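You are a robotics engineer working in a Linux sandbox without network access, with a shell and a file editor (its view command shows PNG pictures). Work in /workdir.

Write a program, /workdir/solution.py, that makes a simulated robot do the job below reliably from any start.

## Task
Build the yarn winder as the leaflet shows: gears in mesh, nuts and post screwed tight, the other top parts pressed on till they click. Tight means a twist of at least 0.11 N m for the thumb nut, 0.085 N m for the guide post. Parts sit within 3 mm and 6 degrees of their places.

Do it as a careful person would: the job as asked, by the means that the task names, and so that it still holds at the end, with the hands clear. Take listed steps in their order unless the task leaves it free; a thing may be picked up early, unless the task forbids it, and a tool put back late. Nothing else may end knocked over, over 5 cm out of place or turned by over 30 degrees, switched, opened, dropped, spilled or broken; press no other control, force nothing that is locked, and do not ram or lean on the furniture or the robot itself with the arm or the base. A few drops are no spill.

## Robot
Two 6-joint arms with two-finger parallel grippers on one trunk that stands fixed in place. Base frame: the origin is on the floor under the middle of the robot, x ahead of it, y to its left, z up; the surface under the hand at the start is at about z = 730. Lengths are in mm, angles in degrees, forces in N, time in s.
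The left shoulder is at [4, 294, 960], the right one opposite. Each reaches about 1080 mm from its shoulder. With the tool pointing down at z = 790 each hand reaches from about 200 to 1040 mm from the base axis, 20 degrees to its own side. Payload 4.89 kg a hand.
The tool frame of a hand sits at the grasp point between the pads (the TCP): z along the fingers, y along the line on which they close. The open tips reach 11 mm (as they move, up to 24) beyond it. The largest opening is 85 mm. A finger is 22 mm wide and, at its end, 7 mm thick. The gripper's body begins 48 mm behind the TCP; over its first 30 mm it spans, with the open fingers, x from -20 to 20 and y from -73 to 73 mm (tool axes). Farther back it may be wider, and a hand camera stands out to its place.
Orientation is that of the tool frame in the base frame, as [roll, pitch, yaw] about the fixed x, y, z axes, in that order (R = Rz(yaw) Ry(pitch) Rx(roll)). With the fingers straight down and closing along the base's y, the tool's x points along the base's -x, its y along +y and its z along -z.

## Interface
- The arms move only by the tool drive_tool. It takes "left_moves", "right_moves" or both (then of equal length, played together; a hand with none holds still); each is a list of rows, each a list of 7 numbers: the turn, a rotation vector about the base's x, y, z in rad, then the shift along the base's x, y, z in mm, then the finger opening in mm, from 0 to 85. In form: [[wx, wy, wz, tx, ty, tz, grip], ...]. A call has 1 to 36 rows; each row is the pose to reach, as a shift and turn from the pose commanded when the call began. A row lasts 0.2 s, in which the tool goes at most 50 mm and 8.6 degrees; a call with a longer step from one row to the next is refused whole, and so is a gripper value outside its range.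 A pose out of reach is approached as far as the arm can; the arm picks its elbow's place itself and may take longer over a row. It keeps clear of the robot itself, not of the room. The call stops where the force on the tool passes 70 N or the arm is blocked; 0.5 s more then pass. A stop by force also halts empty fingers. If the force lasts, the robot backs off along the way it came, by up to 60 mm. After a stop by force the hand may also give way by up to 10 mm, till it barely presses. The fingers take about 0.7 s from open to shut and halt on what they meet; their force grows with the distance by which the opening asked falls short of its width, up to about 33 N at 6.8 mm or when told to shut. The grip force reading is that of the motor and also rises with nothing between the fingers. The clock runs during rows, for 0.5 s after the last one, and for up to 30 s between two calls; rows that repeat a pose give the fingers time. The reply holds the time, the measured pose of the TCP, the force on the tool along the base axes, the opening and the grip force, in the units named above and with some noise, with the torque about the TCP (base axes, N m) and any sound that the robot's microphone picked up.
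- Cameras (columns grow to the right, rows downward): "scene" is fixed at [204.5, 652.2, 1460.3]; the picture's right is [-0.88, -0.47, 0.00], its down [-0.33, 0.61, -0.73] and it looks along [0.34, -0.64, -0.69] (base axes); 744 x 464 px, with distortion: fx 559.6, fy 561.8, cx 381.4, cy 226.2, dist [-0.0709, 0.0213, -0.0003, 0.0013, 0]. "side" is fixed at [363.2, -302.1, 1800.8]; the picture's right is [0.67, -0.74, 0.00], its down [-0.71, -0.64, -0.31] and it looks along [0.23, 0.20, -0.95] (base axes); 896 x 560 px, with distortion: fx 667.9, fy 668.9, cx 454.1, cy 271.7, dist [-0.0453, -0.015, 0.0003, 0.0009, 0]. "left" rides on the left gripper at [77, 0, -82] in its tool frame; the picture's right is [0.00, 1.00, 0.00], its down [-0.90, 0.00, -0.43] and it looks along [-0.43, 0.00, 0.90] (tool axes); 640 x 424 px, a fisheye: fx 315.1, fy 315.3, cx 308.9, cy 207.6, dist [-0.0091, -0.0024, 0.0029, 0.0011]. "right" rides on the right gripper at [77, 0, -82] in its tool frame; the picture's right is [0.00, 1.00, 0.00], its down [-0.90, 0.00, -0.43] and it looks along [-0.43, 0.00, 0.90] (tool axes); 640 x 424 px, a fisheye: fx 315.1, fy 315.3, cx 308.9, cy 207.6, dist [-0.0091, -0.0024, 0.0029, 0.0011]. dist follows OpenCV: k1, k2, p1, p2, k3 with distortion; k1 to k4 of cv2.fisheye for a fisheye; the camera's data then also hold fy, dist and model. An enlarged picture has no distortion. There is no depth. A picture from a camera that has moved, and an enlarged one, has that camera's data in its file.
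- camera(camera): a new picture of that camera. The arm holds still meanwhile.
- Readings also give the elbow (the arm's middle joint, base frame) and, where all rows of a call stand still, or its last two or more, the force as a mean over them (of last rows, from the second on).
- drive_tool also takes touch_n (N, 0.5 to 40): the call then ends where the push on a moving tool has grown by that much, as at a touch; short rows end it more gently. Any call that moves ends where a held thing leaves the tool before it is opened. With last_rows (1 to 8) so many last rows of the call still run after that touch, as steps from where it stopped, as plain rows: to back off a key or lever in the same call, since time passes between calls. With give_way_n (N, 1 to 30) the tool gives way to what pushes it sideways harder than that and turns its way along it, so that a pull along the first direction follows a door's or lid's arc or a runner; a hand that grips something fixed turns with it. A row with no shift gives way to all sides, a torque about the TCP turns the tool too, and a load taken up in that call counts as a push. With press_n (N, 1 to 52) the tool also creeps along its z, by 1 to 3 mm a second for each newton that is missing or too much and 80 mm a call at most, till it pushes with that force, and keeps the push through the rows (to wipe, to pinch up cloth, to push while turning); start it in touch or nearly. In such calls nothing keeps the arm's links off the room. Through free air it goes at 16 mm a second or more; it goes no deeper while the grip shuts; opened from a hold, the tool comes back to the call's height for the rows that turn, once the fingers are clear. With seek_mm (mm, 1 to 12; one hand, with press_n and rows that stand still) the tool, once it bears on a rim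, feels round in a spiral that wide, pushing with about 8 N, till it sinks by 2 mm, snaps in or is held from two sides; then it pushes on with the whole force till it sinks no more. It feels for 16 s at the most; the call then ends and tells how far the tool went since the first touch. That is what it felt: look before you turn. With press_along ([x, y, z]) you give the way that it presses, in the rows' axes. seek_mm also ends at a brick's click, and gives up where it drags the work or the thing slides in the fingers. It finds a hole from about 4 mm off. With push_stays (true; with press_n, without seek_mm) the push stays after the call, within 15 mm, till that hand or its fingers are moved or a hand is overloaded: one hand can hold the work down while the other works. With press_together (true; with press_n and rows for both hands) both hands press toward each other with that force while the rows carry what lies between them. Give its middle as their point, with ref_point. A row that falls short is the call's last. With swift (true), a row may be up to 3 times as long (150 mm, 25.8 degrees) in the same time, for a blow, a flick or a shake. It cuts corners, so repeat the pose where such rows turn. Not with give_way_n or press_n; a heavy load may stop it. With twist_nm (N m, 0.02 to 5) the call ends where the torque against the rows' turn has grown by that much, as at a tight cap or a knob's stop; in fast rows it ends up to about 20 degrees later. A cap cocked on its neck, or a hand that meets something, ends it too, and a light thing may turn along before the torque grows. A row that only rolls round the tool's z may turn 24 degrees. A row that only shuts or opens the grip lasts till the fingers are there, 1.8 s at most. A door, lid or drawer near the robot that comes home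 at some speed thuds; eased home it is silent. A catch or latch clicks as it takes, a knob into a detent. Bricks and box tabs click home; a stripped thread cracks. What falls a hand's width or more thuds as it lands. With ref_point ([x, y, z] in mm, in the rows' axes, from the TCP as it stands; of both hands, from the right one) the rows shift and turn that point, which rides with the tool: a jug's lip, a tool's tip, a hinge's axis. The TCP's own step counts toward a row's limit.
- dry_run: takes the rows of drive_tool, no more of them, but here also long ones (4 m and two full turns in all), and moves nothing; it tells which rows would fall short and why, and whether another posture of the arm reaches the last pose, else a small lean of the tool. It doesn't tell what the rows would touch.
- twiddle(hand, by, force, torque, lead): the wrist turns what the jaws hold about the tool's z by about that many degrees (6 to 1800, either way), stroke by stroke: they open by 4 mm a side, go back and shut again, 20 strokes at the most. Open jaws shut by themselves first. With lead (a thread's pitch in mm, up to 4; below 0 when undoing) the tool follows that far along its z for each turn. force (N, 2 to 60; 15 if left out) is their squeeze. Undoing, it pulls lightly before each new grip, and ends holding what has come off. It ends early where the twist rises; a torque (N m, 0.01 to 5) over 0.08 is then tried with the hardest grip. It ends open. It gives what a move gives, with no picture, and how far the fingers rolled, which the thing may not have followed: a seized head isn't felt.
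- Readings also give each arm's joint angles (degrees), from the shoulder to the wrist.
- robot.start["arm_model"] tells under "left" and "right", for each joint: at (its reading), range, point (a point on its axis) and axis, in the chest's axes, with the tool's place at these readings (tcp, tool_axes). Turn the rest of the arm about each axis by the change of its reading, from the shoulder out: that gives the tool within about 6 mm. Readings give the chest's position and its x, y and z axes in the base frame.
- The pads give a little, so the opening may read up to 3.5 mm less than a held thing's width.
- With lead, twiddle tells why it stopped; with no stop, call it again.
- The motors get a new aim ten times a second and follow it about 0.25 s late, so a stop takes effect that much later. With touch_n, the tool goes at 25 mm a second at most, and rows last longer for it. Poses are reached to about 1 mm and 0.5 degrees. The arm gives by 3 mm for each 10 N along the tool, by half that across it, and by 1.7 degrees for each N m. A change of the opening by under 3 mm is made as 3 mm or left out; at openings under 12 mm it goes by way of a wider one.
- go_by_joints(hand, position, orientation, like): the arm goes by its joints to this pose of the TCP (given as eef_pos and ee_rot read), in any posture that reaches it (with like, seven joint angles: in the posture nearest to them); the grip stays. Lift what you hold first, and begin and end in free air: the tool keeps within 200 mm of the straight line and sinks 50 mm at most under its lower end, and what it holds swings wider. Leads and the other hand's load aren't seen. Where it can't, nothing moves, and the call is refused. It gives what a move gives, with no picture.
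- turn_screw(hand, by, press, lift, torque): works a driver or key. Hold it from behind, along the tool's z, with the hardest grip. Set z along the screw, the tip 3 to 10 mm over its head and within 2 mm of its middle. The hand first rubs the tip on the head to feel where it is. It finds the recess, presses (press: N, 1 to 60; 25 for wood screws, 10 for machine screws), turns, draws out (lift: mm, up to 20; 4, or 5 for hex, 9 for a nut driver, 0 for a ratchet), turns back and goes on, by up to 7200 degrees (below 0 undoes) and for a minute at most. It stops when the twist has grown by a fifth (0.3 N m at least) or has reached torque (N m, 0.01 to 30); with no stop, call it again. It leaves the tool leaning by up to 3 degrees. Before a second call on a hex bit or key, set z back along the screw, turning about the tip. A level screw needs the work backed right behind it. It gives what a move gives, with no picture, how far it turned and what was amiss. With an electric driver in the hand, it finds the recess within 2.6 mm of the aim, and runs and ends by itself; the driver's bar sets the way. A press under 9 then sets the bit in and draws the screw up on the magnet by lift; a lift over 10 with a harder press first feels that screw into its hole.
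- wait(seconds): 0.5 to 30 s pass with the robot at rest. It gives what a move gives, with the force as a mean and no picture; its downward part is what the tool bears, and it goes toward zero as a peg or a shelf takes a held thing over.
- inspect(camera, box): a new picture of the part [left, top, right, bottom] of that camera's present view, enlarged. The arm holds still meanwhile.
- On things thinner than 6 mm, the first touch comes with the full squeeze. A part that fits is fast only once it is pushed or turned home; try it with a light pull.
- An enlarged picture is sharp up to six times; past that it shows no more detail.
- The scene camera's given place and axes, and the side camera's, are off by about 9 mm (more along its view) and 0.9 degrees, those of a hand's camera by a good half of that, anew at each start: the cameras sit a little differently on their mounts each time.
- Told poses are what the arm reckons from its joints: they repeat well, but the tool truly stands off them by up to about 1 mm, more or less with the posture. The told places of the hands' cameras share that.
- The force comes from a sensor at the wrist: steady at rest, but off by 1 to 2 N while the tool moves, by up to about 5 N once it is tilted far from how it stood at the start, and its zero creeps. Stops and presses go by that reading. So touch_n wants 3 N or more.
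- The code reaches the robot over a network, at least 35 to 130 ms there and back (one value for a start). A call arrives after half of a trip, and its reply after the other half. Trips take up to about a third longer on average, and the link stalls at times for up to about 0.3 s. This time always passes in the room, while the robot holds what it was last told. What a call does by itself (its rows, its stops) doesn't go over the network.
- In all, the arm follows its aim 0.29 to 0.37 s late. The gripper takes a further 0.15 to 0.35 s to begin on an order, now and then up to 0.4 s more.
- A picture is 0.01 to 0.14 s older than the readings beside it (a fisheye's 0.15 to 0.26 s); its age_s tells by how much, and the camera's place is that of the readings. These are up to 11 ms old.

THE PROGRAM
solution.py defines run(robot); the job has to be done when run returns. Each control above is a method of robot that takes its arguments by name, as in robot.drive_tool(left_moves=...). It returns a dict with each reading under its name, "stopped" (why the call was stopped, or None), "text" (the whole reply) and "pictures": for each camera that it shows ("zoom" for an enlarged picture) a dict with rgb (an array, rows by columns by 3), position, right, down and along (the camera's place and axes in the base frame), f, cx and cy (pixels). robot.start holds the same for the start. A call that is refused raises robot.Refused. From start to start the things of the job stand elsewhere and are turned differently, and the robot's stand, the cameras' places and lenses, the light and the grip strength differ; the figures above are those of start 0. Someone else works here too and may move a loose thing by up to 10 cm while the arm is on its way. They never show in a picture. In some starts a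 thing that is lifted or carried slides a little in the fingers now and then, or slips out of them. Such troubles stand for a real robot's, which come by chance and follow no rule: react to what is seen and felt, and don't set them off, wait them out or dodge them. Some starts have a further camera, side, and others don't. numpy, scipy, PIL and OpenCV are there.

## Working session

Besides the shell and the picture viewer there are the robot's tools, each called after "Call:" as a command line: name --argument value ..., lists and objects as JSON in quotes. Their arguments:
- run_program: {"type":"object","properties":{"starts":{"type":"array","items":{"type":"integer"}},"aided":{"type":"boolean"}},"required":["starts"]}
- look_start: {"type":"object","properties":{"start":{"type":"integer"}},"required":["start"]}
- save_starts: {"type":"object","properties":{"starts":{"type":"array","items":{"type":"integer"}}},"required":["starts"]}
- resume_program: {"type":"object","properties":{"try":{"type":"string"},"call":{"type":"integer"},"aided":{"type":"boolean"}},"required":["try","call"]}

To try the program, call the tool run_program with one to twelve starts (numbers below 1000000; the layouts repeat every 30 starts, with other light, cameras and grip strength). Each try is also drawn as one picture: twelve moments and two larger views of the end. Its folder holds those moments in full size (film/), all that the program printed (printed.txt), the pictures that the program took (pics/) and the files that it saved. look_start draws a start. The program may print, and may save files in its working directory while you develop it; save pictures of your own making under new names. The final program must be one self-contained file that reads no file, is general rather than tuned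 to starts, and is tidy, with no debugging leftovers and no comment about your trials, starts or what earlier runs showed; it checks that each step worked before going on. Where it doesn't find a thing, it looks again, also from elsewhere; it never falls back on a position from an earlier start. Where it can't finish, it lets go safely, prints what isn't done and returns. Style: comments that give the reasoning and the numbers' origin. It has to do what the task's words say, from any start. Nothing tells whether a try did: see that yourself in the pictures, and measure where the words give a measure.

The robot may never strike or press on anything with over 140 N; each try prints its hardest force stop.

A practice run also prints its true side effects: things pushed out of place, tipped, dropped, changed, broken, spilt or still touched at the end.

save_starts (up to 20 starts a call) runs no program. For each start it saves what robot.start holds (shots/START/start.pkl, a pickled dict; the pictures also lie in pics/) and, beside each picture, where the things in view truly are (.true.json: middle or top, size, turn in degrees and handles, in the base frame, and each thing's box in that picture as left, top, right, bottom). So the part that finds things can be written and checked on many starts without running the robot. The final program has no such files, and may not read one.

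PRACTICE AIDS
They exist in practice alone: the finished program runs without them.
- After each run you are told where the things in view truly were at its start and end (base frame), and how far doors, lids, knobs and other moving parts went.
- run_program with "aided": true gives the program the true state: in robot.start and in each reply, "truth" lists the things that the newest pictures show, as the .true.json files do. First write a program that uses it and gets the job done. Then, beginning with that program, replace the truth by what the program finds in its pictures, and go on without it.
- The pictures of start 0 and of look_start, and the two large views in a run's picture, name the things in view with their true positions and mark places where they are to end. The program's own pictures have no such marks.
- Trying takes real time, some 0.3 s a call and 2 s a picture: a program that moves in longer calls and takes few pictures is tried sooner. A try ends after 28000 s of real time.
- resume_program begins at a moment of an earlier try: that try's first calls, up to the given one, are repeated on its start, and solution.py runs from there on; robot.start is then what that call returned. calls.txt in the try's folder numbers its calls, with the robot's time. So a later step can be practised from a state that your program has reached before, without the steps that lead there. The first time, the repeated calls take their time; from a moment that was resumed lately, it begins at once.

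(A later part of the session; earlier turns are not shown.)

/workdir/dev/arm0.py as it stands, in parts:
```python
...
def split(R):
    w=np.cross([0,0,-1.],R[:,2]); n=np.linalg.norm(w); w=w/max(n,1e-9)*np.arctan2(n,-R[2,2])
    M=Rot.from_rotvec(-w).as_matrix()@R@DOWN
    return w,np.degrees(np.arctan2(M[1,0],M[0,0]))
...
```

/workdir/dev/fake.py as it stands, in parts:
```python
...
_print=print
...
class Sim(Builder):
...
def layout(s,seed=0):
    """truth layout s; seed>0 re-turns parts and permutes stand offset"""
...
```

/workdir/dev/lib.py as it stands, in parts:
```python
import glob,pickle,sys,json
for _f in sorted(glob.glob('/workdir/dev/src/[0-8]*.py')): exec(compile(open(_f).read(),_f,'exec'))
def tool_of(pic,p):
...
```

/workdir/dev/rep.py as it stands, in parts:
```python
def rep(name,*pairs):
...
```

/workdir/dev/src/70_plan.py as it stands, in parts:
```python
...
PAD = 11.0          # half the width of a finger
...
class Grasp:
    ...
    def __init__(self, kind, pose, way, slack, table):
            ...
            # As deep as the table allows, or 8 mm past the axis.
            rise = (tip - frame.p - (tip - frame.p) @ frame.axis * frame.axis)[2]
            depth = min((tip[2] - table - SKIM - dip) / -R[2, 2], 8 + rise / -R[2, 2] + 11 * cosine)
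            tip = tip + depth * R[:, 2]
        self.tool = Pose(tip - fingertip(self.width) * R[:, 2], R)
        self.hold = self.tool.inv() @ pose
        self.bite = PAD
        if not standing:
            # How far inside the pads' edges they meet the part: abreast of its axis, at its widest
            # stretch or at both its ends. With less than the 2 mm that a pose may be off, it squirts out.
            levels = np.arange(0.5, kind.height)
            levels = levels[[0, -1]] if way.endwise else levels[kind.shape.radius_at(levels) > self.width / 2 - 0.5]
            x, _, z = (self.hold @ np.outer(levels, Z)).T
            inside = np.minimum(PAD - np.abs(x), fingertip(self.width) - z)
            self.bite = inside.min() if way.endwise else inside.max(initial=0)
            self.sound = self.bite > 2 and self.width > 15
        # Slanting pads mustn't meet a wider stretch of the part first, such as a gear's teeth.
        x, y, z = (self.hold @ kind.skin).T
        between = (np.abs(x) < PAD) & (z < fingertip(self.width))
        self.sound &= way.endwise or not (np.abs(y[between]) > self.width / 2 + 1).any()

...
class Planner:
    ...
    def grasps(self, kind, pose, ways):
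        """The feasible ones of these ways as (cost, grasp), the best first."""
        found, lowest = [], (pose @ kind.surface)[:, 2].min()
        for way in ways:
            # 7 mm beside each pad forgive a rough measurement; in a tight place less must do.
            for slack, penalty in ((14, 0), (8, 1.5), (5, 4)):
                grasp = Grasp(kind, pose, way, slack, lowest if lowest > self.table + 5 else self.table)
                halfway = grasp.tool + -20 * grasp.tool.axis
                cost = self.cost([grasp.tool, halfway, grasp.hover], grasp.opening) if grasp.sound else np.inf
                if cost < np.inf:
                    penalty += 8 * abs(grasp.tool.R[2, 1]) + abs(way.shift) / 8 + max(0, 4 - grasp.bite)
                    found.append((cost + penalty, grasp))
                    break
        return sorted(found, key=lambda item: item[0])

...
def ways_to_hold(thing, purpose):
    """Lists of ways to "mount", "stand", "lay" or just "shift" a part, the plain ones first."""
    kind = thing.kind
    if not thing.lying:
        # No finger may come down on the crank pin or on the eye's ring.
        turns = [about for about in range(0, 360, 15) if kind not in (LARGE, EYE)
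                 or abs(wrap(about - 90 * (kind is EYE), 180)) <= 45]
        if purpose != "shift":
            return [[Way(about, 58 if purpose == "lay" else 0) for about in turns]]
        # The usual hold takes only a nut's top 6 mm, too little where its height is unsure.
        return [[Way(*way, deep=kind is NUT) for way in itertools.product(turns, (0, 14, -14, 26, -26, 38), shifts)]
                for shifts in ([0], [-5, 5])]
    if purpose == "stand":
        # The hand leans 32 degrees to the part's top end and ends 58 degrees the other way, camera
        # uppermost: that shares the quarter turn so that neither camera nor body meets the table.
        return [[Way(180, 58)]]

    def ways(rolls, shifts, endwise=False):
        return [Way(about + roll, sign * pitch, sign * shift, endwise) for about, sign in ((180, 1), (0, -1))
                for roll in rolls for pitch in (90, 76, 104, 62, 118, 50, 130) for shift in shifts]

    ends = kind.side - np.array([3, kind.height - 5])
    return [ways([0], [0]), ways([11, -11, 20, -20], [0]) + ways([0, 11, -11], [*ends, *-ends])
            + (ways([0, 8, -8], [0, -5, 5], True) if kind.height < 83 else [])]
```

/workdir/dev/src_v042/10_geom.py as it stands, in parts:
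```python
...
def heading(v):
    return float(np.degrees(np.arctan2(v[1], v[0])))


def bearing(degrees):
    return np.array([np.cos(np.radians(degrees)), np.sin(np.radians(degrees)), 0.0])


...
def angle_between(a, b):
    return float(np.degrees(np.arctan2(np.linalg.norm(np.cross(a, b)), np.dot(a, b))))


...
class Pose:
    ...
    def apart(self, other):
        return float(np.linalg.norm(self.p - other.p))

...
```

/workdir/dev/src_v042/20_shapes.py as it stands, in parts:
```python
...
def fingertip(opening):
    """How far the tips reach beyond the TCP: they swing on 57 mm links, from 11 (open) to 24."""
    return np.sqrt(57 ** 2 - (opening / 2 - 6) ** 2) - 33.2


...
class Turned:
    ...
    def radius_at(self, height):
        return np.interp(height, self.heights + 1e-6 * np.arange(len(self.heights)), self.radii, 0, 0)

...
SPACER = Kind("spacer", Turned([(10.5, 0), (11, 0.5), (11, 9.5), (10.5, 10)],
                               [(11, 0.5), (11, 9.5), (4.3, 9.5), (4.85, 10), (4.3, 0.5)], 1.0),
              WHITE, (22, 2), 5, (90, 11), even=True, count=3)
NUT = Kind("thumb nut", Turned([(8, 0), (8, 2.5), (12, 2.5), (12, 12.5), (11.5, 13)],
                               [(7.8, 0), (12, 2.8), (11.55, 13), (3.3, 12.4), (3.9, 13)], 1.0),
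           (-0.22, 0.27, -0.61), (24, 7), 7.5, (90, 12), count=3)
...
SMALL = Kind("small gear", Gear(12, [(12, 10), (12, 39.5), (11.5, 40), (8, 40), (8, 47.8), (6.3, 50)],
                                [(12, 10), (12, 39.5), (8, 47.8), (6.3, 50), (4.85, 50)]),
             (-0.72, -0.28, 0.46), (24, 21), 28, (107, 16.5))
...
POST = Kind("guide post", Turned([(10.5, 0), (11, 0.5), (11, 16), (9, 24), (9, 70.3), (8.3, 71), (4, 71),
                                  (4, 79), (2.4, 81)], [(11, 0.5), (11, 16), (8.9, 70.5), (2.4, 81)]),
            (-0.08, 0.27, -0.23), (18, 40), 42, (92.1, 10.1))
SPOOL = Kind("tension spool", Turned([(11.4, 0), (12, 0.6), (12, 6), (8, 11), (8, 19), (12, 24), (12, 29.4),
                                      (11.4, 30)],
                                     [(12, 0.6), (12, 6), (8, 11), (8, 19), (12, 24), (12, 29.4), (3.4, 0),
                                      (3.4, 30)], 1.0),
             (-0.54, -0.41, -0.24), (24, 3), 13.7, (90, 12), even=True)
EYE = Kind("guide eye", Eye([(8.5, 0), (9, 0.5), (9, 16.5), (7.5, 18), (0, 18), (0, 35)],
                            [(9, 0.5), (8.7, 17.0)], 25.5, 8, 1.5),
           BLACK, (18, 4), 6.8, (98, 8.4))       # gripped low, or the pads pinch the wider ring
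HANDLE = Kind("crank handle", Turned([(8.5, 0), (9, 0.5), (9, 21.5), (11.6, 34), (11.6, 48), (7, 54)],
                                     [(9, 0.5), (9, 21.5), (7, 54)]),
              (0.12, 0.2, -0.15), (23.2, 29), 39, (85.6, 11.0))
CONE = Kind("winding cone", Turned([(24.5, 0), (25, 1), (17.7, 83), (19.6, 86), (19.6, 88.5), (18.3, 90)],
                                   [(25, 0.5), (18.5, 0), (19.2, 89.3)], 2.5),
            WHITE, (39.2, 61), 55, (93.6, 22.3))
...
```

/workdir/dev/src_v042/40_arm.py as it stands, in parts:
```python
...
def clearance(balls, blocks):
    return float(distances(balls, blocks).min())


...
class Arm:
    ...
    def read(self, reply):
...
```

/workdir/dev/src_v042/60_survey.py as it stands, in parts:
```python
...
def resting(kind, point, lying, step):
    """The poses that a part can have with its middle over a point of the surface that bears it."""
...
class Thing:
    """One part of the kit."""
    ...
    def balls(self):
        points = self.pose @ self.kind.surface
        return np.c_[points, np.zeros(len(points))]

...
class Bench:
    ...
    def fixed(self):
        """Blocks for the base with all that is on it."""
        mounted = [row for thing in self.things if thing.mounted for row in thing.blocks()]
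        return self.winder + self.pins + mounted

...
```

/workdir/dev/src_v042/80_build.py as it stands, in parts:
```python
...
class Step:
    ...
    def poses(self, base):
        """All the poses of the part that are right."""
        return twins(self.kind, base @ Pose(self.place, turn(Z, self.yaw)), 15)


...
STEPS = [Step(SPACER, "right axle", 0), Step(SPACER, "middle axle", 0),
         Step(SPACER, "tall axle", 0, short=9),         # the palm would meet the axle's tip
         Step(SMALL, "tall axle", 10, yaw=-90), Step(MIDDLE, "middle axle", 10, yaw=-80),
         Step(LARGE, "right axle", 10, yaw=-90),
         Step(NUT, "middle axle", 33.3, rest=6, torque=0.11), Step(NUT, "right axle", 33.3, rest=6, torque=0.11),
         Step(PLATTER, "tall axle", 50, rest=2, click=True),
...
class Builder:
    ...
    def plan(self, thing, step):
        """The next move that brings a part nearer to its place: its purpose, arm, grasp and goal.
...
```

```bash
cd /workdir && python3 - <<'EOF'
exec(open('/workdir/dev/rep.py').read())
rep('80_build.py',
"""            thing.perched = clearance(thing.balls(), bench.fixed()) < 6 or flat.apart(pose) > 3 \\
                or angle_between(flat.axis, pose.axis) > 7
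""","""            thing.perched = flat.apart(pose) > 3 or angle_between(flat.axis, pose.axis) > 7
""")
EOF
ls shots | sort -n | tr '\n' ' '; echo; cat dev/stats.py | head -20
sed -i 's#/workdir/dev/src/\[0-8\]#/workdir/dev/'"'"'+__import__("os").environ.get("SRC","src")+'"'"'/[0-8]#' dev/lib.py; head -3 dev/lib.py
export OMP_NUM_THREADS=1 OPENBLAS_NUM_THREADS=1
(timeout 550 python3 dev/fake.py "range(30)" "[0]" > /tmp/new0.txt 2>&1 &
SRC=src_v042 timeout 550 python3 dev/fake.py "range(30)" "[0]" > /tmp/old0.txt 2>&1; wait); paste /tmp/new0.txt /tmp/old0.txt | cut -c1-260
```

```text
0 1 2 3 4 5 6 7 8 9 10 11 12 13 14 15 16 17 18 19 30 31 32 33 34 35 36 37 38 39 40 41 42 43 44 45 46 47 48 49 60 61 62 63 64 65 66 67 68 69 70 71 72 73 74 75 76 77 78 79 
import json,glob,pickle,numpy as np,collections
def truth(s):
    T={}
    for f in glob.glob(f'/workdir/shots/{s}/pics/*.true.json'):
        for t in json.load(open(f))['things']:
            T[(t['name'],tuple(t['centre']))]=t
    return list(T.values())
if __name__=="__main__":
    D=collections.defaultdict(list)
    for s in range(20):
        for t in truth(s): D[t['name']].append((s,t))
    for n,v in D.items():
        c=np.array([t['centre'] for s,t in v])
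        print(n,len(v),c.min(0),c.max(0),set(tuple(t['size']) for s,t in v),collections.Counter(t['tilt'] for s,t in v), set(k for s,t in v for k in t)-{'name','centre','size','yaw','tilt','foot_top_z','box'})
    for n in ['yarn winder leaflet','crank handle','winding cone','tension spool','guide post','guide eye']:
        print(n,' '.join(f"{s}:({t['centre'][0]:.0f},{t['centre'][1]:.0f},{t['yaw']:.0f})" for s,t in D[n]))
import glob,pickle,sys,json
for _f in sorted(glob.glob('/workdir/dev/'+__import__("os").environ.get("SRC","src")+'/[0-8]*.py')): exec(compile(open(_f).read(),_f,'exec'))
def tool_of(pic,p):
0 0 calls 354 shifts 3 cpu 17 []	0 0 calls 354 shifts 3 cpu 17 []
1 0 calls 368 shifts 4 cpu 18 []	1 0 calls 368 shifts 4 cpu 18 []
2 0 calls 358 shifts 3 cpu 18 []	2 0 calls 358 shifts 3 cpu 17 []
3 0 calls 375 shifts 4 cpu 18 []	3 0 calls 375 shifts 4 cpu 17 []
4 0 calls 348 shifts 3 cpu 16 []	4 0 calls 349 shifts 3 cpu 16 []
5 0 calls 356 shifts 3 cpu 18 []	5 0 calls 358 shifts 3 cpu 18 []
6 0 calls 343 shifts 2 cpu 16 []	6 0 calls 343 shifts 2 cpu 16 []
7 0 calls 331 shifts 1 cpu 15 []	7 0 calls 331 shifts 1 cpu 15 []
8 0 calls 355 shifts 3 cpu 21 []	8 0 calls 355 shifts 3 cpu 21 []
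9 0 calls 345 shifts 2 cpu 17 []	9 0 calls 343 shifts 2 cpu 16 []
10 0 calls 359 shifts 3 cpu 16 []	10 0 calls 359 shifts 3 cpu 16 []
11 0 calls 358 shifts 3 cpu 18 []	11 0 calls 356 shifts 3 cpu 18 []
12 0 calls 353 shifts 3 cpu 19 []	12 0 calls 353 shifts 3 cpu 19 []
13 0 calls 374 shifts 4 cpu 19 []	13 0 calls 371 shifts 4 cpu 18 []
14 0 calls 330 shifts 1 cpu 16 []	14 0 calls 330 shifts 1 cpu 16 []
15 0 calls 340 shifts 2 cpu 17 []	15 0 calls 340 shifts 2 cpu 16 []
16 0 calls 341 shifts 2 cpu 17 []	16 0 calls 341 shifts 2 cpu 16 []
17 0 calls 359 shifts 3 cpu 19 []	17 0 calls 364 shifts 3 cpu 20 []
18 0 calls 328 shifts 1 cpu 15 []	18 0 calls 328 shifts 1 cpu 16 []
19 0 calls 327 shifts 1 cpu 15 []	19 0 calls 327 shifts 1 cpu 15 []
Traceback (most recent call last):	Traceback (most recent call last):
  File "/workdir/dev/fake.py", line 89, in <module>	  File "/workdir/dev/fake.py", line 89, in <module>
    for s in eval(sys.argv[1]): play(s,seed,len(sys.argv)>3)	    for s in eval(sys.argv[1]): play(s,seed,len(sys.argv)>3)
  File "/workdir/dev/fake.py", line 70, in play	  File "/workdir/dev/fake.py", line 70, in play
    b=Sim(layout(s,seed)); LOG.clear(); t=time.process_time(); fails=[]	    b=Sim(layout(s,seed)); LOG.clear(); t=time.process_time(); fails=[]
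  File "/workdir/dev/fake.py", line 39, in layout	  File "/workdir/dev/fake.py", line 39, in layout
    base=BASES[s] if s in BASES else np.array([bob[0]+65,bob[1]-513])	    base=BASES[s] if s in BASES else np.array([bob[0]+65,bob[1]-513])
TypeError: 'NoneType' object is not subscriptable	TypeError: 'NoneType' object is not subscriptable
```

Call:
save_starts --starts '[20,21,22,23,24,25,26,27,28,29]'

```text
shots/20: start.pkl, pics/000_scene.true.json, pics/000_right.true.json, pics/000_left.true.json, pics/000_side.true.json
shots/21: start.pkl, pics/000_scene.true.json, pics/000_right.true.json, pics/000_left.true.json, pics/000_side.true.json
shots/22: start.pkl, pics/000_scene.true.json, pics/000_right.true.json, pics/000_left.true.json, pics/000_side.true.json
shots/23: start.pkl, pics/000_scene.true.json, pics/000_right.true.json, pics/000_left.true.json, pics/000_side.true.json
shots/24: start.pkl, pics/000_scene.true.json, pics/000_right.true.json, pics/000_left.true.json, pics/000_side.true.json
shots/25: start.pkl, pics/000_scene.true.json, pics/000_right.true.json, pics/000_left.true.json, pics/000_side.true.json
shots/26: start.pkl, pics/000_scene.true.json, pics/000_right.true.json, pics/000_left.true.json, pics/000_side.true.json
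shots/27: start.pkl, pics/000_scene.true.json, pics/000_right.true.json, pics/000_left.true.json, pics/000_side.true.json
shots/28: start.pkl, pics/000_scene.true.json, pics/000_right.true.json, pics/000_left.true.json, pics/000_side.true.json
shots/29: start.pkl, pics/000_scene.true.json, pics/000_right.true.json, pics/000_left.true.json, pics/000_side.true.json
```

```bash
cd /workdir && cat > dev/wedge.py <<'EOF'
# lying parts pushed against the base: is there a grasp, and does it really bite?
exec(open('/workdir/dev/fake.py').read().split("if __name__=='__main__':\n    for seed")[0])
cv2.setNumThreads(1)
def true_bite(kind,g):
    L=np.arange(0.5,kind.height); L=L[[0,-1]] if g.way.endwise else L[kind.shape.radius_at(L)>g.width/2-0.5]
    x,_,z=(g.hold@np.outer(L,Z)).T; i=np.minimum(PAD-abs(x),fingertip(g.width)-z)
    return i.min() if g.way.endwise else i.max(initial=-9)
rng=np.random.default_rng(5); N=int(sys.argv[1])
for kind in (EYE,SPOOL,HANDLE,POST,CONE,NUT,SPACER,SMALL):
    res=collections.Counter(); notes=[]
    for n in range(N):
        b=layout(int(rng.integers(12))); b.things=[]
        idx=max(i for i,s in enumerate(STEPS) if s.kind is kind)
        for s in STEPS[:idx]:
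            t=Thing(s.kind,s.poses(b.base)[0]); t.mounted=True; b.things.append(t)
        a=rng.uniform(0,360); out=bearing(a); poses=resting(kind,np.zeros(3),True,5); pose0=poses[rng.integers(72)]; gap=rng.uniform(0.5,12)
        for r in np.arange(40,400,0.5):
            th=Thing(kind,pose0+(b.base@[0,26,-20]+r*out))
            if clearance(th.balls(),b.winder)>gap: break
        b.things.append(th); sim=Sim(b); sim.setbacks=0
        try:
            purpose,arm,g,goal=sim.plan(th,STEPS[idx]); bite=true_bite(kind,g)
            res['ok' if bite>2 else 'poor' if bite>0 else 'MISS']+=1
        except Setback:
            res['none']+=1; notes.append(((th.middle-b.base.p)[:2].round().astype(int).tolist(),round(heading(th.pose.axis)),round(gap)))
    _print(kind.name,dict(res),notes,flush=True)
EOF
export OMP_NUM_THREADS=1 OPENBLAS_NUM_THREADS=1
(timeout 560 python3 dev/wedge.py 20 > /tmp/new1.txt 2>&1 &
SRC=src_v042 timeout 560 python3 dev/wedge.py 20 > /tmp/old1.txt 2>&1; wait); echo NEW; cat /tmp/new1.txt; echo OLD; cat /tmp/old1.txt
```

```text
NEW
guide eye {'ok': 18, 'none': 2} [([84, -61], -40, 1), ([84, -12], 5, 1)]
Traceback (most recent call last):
  File "/workdir/dev/wedge.py", line 16, in <module>
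    a=rng.uniform(0,360); out=bearing(a); poses=resting(kind,np.zeros(3),True,5); pose0=poses[rng.integers(72)]; gap=rng.uniform(0.5,12)
                                                                                        ~~~~~^^^^^^^^^^^^^^^^^^
IndexError: list index out of range
OLD
guide eye {'ok': 13, 'MISS': 5, 'poor': 2} []
Traceback (most recent call last):
  File "/workdir/dev/wedge.py", line 16, in <module>
    a=rng.uniform(0,360); out=bearing(a); poses=resting(kind,np.zeros(3),True,5); pose0=poses[rng.integers(72)]; gap=rng.uniform(0.5,12)
                                                                                        ~~~~~^^^^^^^^^^^^^^^^^^
IndexError: list index out of range
```

```bash
cd /workdir && python3 - <<'EOF'
exec(open('/workdir/dev/rep.py').read())
rep('70_plan.py',
"""            # How far inside the pads' edges they meet the part: abreast of its axis, at its widest
            # stretch or at both its ends. With less than the 2 mm that a pose may be off, it squirts out.
""","""            # How far inside the pads' edges they meet the part: abreast of its axis, at its widest
            # stretch or at both its ends. A pose may be 2 mm off, so there is a chance down to -2.
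""",
"inside.max(initial=0)","inside.max(initial=-PAD)",
"self.sound = self.bite > 2 and","self.sound = self.bite > -2 and",
"""                    penalty += 8 * abs(grasp.tool.R[2, 1]) + abs(way.shift) / 8 + max(0, 4 - grasp.bite)
                    found.append((cost + penalty, grasp))
""","""                    # A part that only the pads' edges meet tends to squirt out, so that comes last.
                    penalty += max(0, 4 - grasp.bite) ** 2 / 2
                    found.append((cost + penalty + 8 * abs(grasp.tool.R[2, 1]) + abs(way.shift) / 8, grasp))
""")
EOF
sed -i 's/poses\[rng.integers(72)\]/poses[rng.integers(72)%len(poses)]/' dev/wedge.py
export OMP_NUM_THREADS=1 OPENBLAS_NUM_THREADS=1
(timeout 570 python3 dev/wedge.py 20 > /tmp/new1.txt 2>&1 &
SRC=src_v042 timeout 570 python3 dev/wedge.py 20 > /tmp/old1.txt 2>&1; wait); echo NEW; cat /tmp/new1.txt; echo OLD; cat /tmp/old1.txt
```

```text
NEW
guide eye {'ok': 17, 'poor': 2, 'MISS': 1} []
tension spool {'ok': 20} []
crank handle {'ok': 19, 'poor': 1} []
guide post {'ok': 20} []
winding cone {'ok': 20} []
thumb nut {'ok': 9, 'poor': 5, 'MISS': 2, 'none': 4} [([79, 29], -65, 1), ([-80, -21], 95, 3), ([-13, -136], -175, 1), ([81, 20], 75, 4)]
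spacer {'none': 7, 'MISS': 6, 'poor': 7} [([79, 64], 90, 4), ([85, 149], 90, 10), ([75, 36], 165, 3), ([81, 106], 65, 5), ([-79, 50], 115, 2), ([73, -123], 70, 1), ([79, -100], 80, 3)]
small gear {'ok': 20} []
OLD
guide eye {'ok': 13, 'MISS': 5, 'poor': 2} []
tension spool {'MISS': 3, 'poor': 2, 'ok': 15} []
crank handle {'ok': 15, 'MISS': 5} []
guide post {'ok': 19, 'MISS': 1} []
winding cone {'ok': 20} []
thumb nut {'ok': 7, 'poor': 1, 'MISS': 8, 'none': 4} [([79, 29], -65, 1), ([-80, -21], 95, 3), ([-13, -136], -175, 1), ([81, 20], 75, 4)]
spacer {'none': 8, 'MISS': 12} [([79, 64], 90, 4), ([85, 149], 90, 10), ([78, -20], 165, 6), ([75, 36], 165, 3), ([-79, 50], 115, 2), ([73, -123], 70, 1), ([79, 76], 145, 4), ([79, -100], 80, 3)]
small gear {'ok': 18, 'MISS': 2} []
```

```bash
cd /workdir && python3 - <<'EOF'
exec(open('/workdir/dev/rep.py').read())
rep('70_plan.py',
"self.sound = self.bite > -2 and self.width > 15","self.sound = self.bite > -2 and (way.endwise or self.width > 15)",
"""    ends = kind.side - np.array([3, kind.height - 5])
""","""    # Beside the base the pads may have to go to one end of a part, or overhang one thinner than they are wide.
    ends = kind.side - np.array([3, kind.height - 5]) if kind.height > 2 * PAD else np.array([4, 8])
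""")
EOF
sed -i 's/^for kind in (EYE,SPOOL,HANDLE,POST,CONE,NUT,SPACER,SMALL):/for kind in eval(sys.argv[2] if len(sys.argv)>2 else "(EYE,SPOOL,HANDLE,POST,CONE,NUT,SPACER,SMALL)"):/' dev/wedge.py
export OMP_NUM_THREADS=1 OPENBLAS_NUM_THREADS=1
(timeout 570 python3 dev/wedge.py 40 "(NUT,)" > /tmp/new1.txt 2>&1 &
timeout 570 python3 dev/wedge.py 40 "(SPACER,)" > /tmp/old1.txt 2>&1; wait); cat /tmp/new1.txt /tmp/old1.txt
(timeout 300 python3 dev/fake.py "range(20,30)" "[0]" > /tmp/new0.txt 2>&1 &
SRC=src_v042 timeout 300 python3 dev/fake.py "range(20,30)" "[0]" > /tmp/old0.txt 2>&1; wait); paste /tmp/new0.txt /tmp/old0.txt | cut -c1-260
```

```text
thumb nut {'ok': 35, 'MISS': 1, 'poor': 3, 'none': 1} [([82, 26], 140, 5)]
spacer {'ok': 33, 'MISS': 4, 'poor': 1, 'none': 2} [([80, 26], 140, 5), ([75, 27], 20, 3)]
Traceback (most recent call last):	Traceback (most recent call last):
  File "/workdir/dev/fake.py", line 89, in <module>	  File "/workdir/dev/fake.py", line 89, in <module>
    for s in eval(sys.argv[1]): play(s,seed,len(sys.argv)>3)	    for s in eval(sys.argv[1]): play(s,seed,len(sys.argv)>3)
  File "/workdir/dev/fake.py", line 70, in play	  File "/workdir/dev/fake.py", line 70, in play
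    b=Sim(layout(s,seed)); LOG.clear(); t=time.process_time(); fails=[]	    b=Sim(layout(s,seed)); LOG.clear(); t=time.process_time(); fails=[]
  File "/workdir/dev/fake.py", line 39, in layout	  File "/workdir/dev/fake.py", line 39, in layout
    base=BASES[s] if s in BASES else np.array([bob[0]+65,bob[1]-513])	    base=BASES[s] if s in BASES else np.array([bob[0]+65,bob[1]-513])
TypeError: 'NoneType' object is not subscriptable	TypeError: 'NoneType' object is not subscriptable
```

```bash
cd /workdir && ls dev dev/src && cat dev/final.sh && cat dev/build.sh && diff -ru dev/src_v042 dev/src | head -300
```

```text
dev:
arm0.py
bases.pkl
build.sh
cal0.py
cal1.pkl
cal1.py
cal2.pkl
cal2.py
ck.py
ckview.py
collect.py
dbg.py
devrun.py
ds.py
ds2.py
fake.py
final.sh
final_036.py
final_042.py
geo1.py
geo2.py
geo3.py
geo4.py
handle_eval.py
inject.py
inject2.py
lib.py
locset.py
loct.py
log.sh
mini.py
ortho.py
perch.py
probe.py
probe_an.py
r1.py
r2.py
r3.py
r_eye.py
r_fresh.py
r_lost.py
r_nut.py
r_post.py
reg.py
rep.py
resume.sh
src
src_v018
src_v021
src_v028
src_v036
src_v037
src_v038
src_v041
src_v042
stats.py
t72.py
wedge.py

dev/src:
00_doc.py
10_geom.py
20_shapes.py
30_vision.py
40_arm.py
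50_calib.py
60_survey.py
70_plan.py
80_build.py
#!/bin/bash
# final build: no dev hooks, dev lines stripped
cd /workdir; cat dev/src/[0-8]*.py | grep -v '# dev$' > solution.py; python3 -m py_compile solution.py
#!/bin/bash
# usage: build.sh [extra files]
cd /workdir; cat dev/src/[0-8]*.py "$@" > solution.py; python3 -m py_compile solution.py
diff -ru dev/src_v042/70_plan.py dev/src/70_plan.py
--- dev/src_v042/70_plan.py	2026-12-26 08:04:57.572774897 +0000
+++ dev/src/70_plan.py	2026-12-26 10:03:16.323169688 +0000
@@ -26,12 +26,12 @@
             if kind not in (LARGE, EYE):
                 # Turns count from the base's edges, so that some hold runs right along them.
                 frame = frame @ Pose([0, 0, 0], turn(Z, -heading(frame.R[:, 0])))
-        elif way.endwise:
-            frame, self.width, height = pose @ Pose(kind.shape.middle, turn(X, 90)), kind.height, 0
         else:
             # The part's roll about its own axis is of no account.
             frame = Pose(pose.p, turn(Z, heading(pose.axis)) @ turn(Y, angle_between(pose.axis, Z)))
             height = kind.side
+            if way.endwise:
+                frame, self.width, height = frame @ Pose(kind.shape.middle, turn(X, 90)), kind.height, 0
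         R = frame.R @ turn(Z, way.about) @ turn(Y, way.pitch) @ DOWN
         tip = frame @ (height * Z) + way.shift * R[:, 0]
         sine, cosine = abs(np.sin(np.radians(way.pitch))), abs(np.cos(np.radians(way.pitch)))
@@ -48,13 +48,22 @@
             short = max(0.0, table + SKIM + dip - tip[2])
             tip, self.sound = tip + short * Z, short < 5
         else:
-            # As deep as the table allows, or 8 mm past the axis; the pads must reach past it.
+            # As deep as the table allows, or 8 mm past the axis.
             rise = (tip - frame.p - (tip - frame.p) @ frame.axis * frame.axis)[2]
             depth = min((tip[2] - table - SKIM - dip) / -R[2, 2], 8 + rise / -R[2, 2] + 11 * cosine)
             tip = tip + depth * R[:, 2]
-            self.sound = depth * sine - rise + PAD * cosine > 2.5 and self.width > 15
         self.tool = Pose(tip - fingertip(self.width) * R[:, 2], R)
         self.hold = self.tool.inv() @ pose
+        self.bite = PAD
+        if not standing:
+            # How far inside the pads' edges they meet the part: abreast of its axis, at its widest
+            # stretch or at both its ends. A pose may be 2 mm off, so there is a chance down to -2.
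+            levels = np.arange(0.5, kind.height)
+            levels = levels[[0, -1]] if way.endwise else levels[kind.shape.radius_at(levels) > self.width / 2 - 0.5]
+            x, _, z = (self.hold @ np.outer(levels, Z)).T
+            inside = np.minimum(PAD - np.abs(x), fingertip(self.width) - z)
+            self.bite = inside.min() if way.endwise else inside.max(initial=-PAD)
+            self.sound = self.bite > -2 and (way.endwise or self.width > 15)
         # Slanting pads mustn't meet a wider stretch of the part first, such as a gear's teeth.
         x, y, z = (self.hold @ kind.skin).T
         between = (np.abs(x) < PAD) & (z < fingertip(self.width))
@@ -111,6 +120,8 @@
                 halfway = grasp.tool + -20 * grasp.tool.axis
                 cost = self.cost([grasp.tool, halfway, grasp.hover], grasp.opening) if grasp.sound else np.inf
                 if cost < np.inf:
+                    # A part that only the pads' edges meet tends to squirt out, so that comes last.
+                    penalty += max(0, 4 - grasp.bite) ** 2 / 2
                     found.append((cost + penalty + 8 * abs(grasp.tool.R[2, 1]) + abs(way.shift) / 8, grasp))
                     break
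         return sorted(found, key=lambda item: item[0])
@@ -207,7 +218,8 @@
         return [Way(about + roll, sign * pitch, sign * shift, endwise) for about, sign in ((180, 1), (0, -1))
                 for roll in rolls for pitch in (90, 76, 104, 62, 118, 50, 130) for shift in shifts]
 
-    ends = kind.side - np.array([3, kind.height - 5])
+    # Beside the base the pads may have to go to one end of a part, or overhang one thinner than they are wide.
+    ends = kind.side - np.array([3, kind.height - 5]) if kind.height > 2 * PAD else np.array([4, 8])
     return [ways([0], [0]), ways([11, -11, 20, -20], [0]) + ways([0, 11, -11], [*ends, *-ends])
             + (ways([0, 8, -8], [0, -5, 5], True) if kind.height < 83 else [])]
 
diff -ru dev/src_v042/80_build.py dev/src/80_build.py
--- dev/src_v042/80_build.py	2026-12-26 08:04:57.572829657 +0000
+++ dev/src/80_build.py	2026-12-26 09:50:12.259119852 +0000
@@ -217,8 +217,7 @@
             # Taken a little too high, it keeps the fingertips off what it rests on.
             thing = Thing(kind, pose + 1.5 * Z)
             flat = settled(kind, pose, np.r_[thing.middle[:2], bench.table])
-            thing.perched = clearance(thing.balls(), bench.fixed()) < 6 or flat.apart(pose) > 3 \
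-                or angle_between(flat.axis, pose.axis) > 7
+            thing.perched = flat.apart(pose) > 3 or angle_between(flat.axis, pose.axis) > 7
             thing.pose = thing.pose if thing.perched else flat
             bench.add(thing)
         bench.take_stock(views)
```

```bash
cd /workdir; cat dev/r_fresh.py; cat dev/devrun.py
```

```text
_bi=Bench.__init__
def _init(self,base,*a):
    _bi(self,base,*a)
    for step in STEPS[:DONE]:
        t=Thing(step.kind,base@Pose(step.place,turn(Z,step.yaw))); t.mounted=True; self.things.append(t)
Bench.__init__=_init
def run(robot):
    b=Builder(Counted(robot)); _n[1]=CALL
    R=b.arms[0].robot; R.start={'pictures':{n:R.camera(camera=n)['pictures'][n] for n in('left','right')}}
    for a in b.arms:
        if a.tool.apart(a.park)>5:
            a.move(Pose([*a.tool.p[:2],max(a.tool.p[2],890)],a.tool.R)); a.move(Pose([a.tool.p[0]-200,a.tool.p[1],960],a.tool.R)); a.jaws(85); b.park(a)
    b.setbacks=2
    base=None
    b.go(b.arms[0],Pose([560,50,1050],DOWN)); b.setbacks=0
    b.persist(b.survey); CHECKPOINT(b,'survey')
    GO_ON(b,LAST)
import pickle,time
_n=[0,0]; _truth=[None]
TN={'spacer':'gear spacer','platter':'yarn platter'}
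def TRUTH(kind,pose):
    T=_truth[0]
    if not T: return ''
    T=T['things'] if isinstance(T,dict) else T
    c=pose@(kind.shape.middle+(4*Z if kind is LARGE else 0.5*Z if kind is EYE else 0))
    ts=[t for t in T if t['name']==TN.get(kind.name,kind.name)]
    if not ts: return 'T:none'
    t=min(ts,key=lambda t:np.linalg.norm(t['centre']-c))
    return f"T:{(np.array(t['centre'])-c).round(1)} tilt {t['tilt']}/{angle_between(pose.axis,Z):.0f} yaw {t['yaw']}/{heading(pose.R[:,0]):.0f}"
def HOLD(arm,view,fitted,support):
    pose=view.tool@arm.hold; kind=arm.held.kind
    print("hold",kind.name,round(support,2),((fitted@kind.shape.middle-pose@kind.shape.middle)@arm.tool.R).round(2),np.degrees(Rotation.from_matrix(fitted.R@pose.R.T).as_rotvec()@arm.tool.R).round(1),round(arm.opening,1),TRUTH(kind,fitted),'dbg',_n[0]+1)
    DEBUG(view,kind.shape,fitted)
def DEBUG(view,shape,pose,tag=""):
    im=view.pic['rgb'].copy()
    for u,v in view.contour(shape,pose)[1]: cv2.circle(im,(int(round(u*8)),int(round(v*8))),8,(255,0,255),-1,cv2.LINE_AA,3)
    _n[0]+=1; cv2.imwrite(f"dbg{_n[0]:03d}{tag}.jpg",im[...,::-1])
    pickle.dump((view.pic,view.tool.p,view.tool.R,view.cam.p,view.cam.R,view.opening,pose.p,pose.R),open(f"dbg{_n[0]:03d}{tag}.pkl","wb"))
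def enc(o):
    if isinstance(o,Kind): return ('K',o.name)
    if isinstance(o,(Pose,Thing,Bench)): return ('O',type(o).__name__,{k:enc(v) for k,v in o.__dict__.items()})
    if isinstance(o,list): return [enc(v) for v in o]
    return o
def dec(o):
    if isinstance(o,tuple) and len(o) and isinstance(o[0],str):
        if o[0]=='K': return [k for k in KINDS if k.name==o[1]][0]
        if o[0]=='O':
            c=globals()[o[1]]; x=c.__new__(c); x.__dict__.update({k:dec(v) for k,v in o[2].items()}); return x
    if isinstance(o,list): return [dec(v) for v in o]
    return o
def CHECKPOINT(b,tag):
    arms=[{k:(b.bench.things.index(v) if k=='held' and v else enc(v)) for k,v in a.__dict__.items() if k not in('robot','reply')} for a in b.arms]
    pickle.dump((enc(b.bench),arms),open(f"ck{_n[1]}.pkl","wb")); print("== checkpoint",tag,"call",_n[1],"cpu",round(time.process_time()),flush=True)
def RESTORE(robot):
    b=Builder(Counted(robot)); _n[1]=CALL
    R=b.arms[0].robot; R.start={'pictures':{n:R.camera(camera=n)['pictures'][n] for n in('left','right')}}
    bench,arms=pickle.loads(CK); b.bench=dec(bench)
    b.bench.__dict__.setdefault('neighbours',[])
    for a,d in zip(b.arms,arms):
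        for k,v in d.items():
            if k not in('tool','opening'): setattr(a,k,b.bench.things[v] if k=='held' and v is not None else dec(v))
    return b
def GO_ON(b,last=None):
    for step in STEPS[sum(t.mounted for t in b.bench.things):last]:
        b.persist(b.mount,step); CHECKPOINT(b,step.name)
    b.withdraw()
class Counted:
    def __init__(s,r): s._r=r
    def __getattr__(s,k):
        f=getattr(s._r,k)
        if k in('start','Refused'): return f
        def g(**a):
            _n[1]+=1; r=f(**a)
            if r.get('truth') and k in('camera','inspect'): _truth[0]=r['truth']
            if r.get('heard'): print('   [',_n[1],'heard',r['heard'],']')
            if r.get('stopped') and k=='drive_tool' and not('touch_n' in a or 'press_n' in a) or 'left the tool' in (r.get('stopped') or ''): print('   [',_n[1],'stopped',r['stopped'],r['left_eef_pos'],r['right_eef_pos'],']')
            return r
        return g
def SHOW(r,tag=""):
    print("##",tag,r["text"].replace("\n"," | ")[:900])
def STATE(a,tag=""):
    r=a.reply; print("##",tag,"t",r["clock"],"p",a.tool.p.round(2),"yaw",round(lean_and_yaw(a.tool.R)[1],1),"lean",np.degrees(lean_and_yaw(a.tool.R)[0]).round(1),"F",r[a.name+"_wrist_force"],"T",r[a.name+"_torque"],"open",a.opening,r[a.name+"_gripper_force"],"stop",r["stopped"])
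_print=print
def print(*a,**k):
    with open('log.txt','a') as f: _print(*a,file=f)
    if a and isinstance(a[0],str) and a[0].startswith(('The yarn','Stopped','SETBACK')): _print(*[str(x)[:90] for x in a])
def PERCHED(b,views,kind,low,high,score,pose):
    _n[0]+=1
    T=_truth[0]; T=T['things'] if isinstance(T,dict) else T
    bench=b.bench
    pickle.dump((kind.name,[(v.pic,v.tool.p,v.tool.R,v.cam.p,v.cam.R,v.opening) for v in views],low,high,bench.winder+bench.pins+bench.known()+bench.room,T),open(f"perchB{_n[0]:03d}.pkl","wb"))
    print("perched",kind.name,_n[0],len(views),round(score,2),(pose@kind.shape.middle).round(1),TRUTH(kind,pose))
_run=run
def run(robot): _run(Counted(robot))
_drive=Arm.drive
def drive(self,poses,**o):
    before=self.tool
    try: r=_drive(self,poses,**o)
    except Setback as e:
        print("REFUSED",self.name,before.p.round(),poses[0].p.round(),round(np.degrees(np.linalg.norm(Rotation.from_matrix(poses[0].R@before.R.T).as_rotvec())),1),len(poses)); raise
    d=np.linalg.norm(self.tool.p-poses[-1].p); a=np.degrees(np.linalg.norm(Rotation.from_matrix(poses[-1].R@self.tool.R.T).as_rotvec()))
    if not r['stopped'] and 'press_n' not in o and (d>4 or a>2):
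        print("SHORT",_n[1],self.name,round(d),round(a,1),'from',before.p.round(),'at',self.tool.p.round(),'to',poses[-1].p.round(),'lean',np.degrees(lean_and_yaw(poses[-1].R)[0]).round(),'yaw',round(lean_and_yaw(poses[-1].R)[1]),r[self.name+'_joint angles'],r[self.name+'_elbow'],'|',r['text'][:400].split('clock')[0])
    return r
Arm.drive=drive
```

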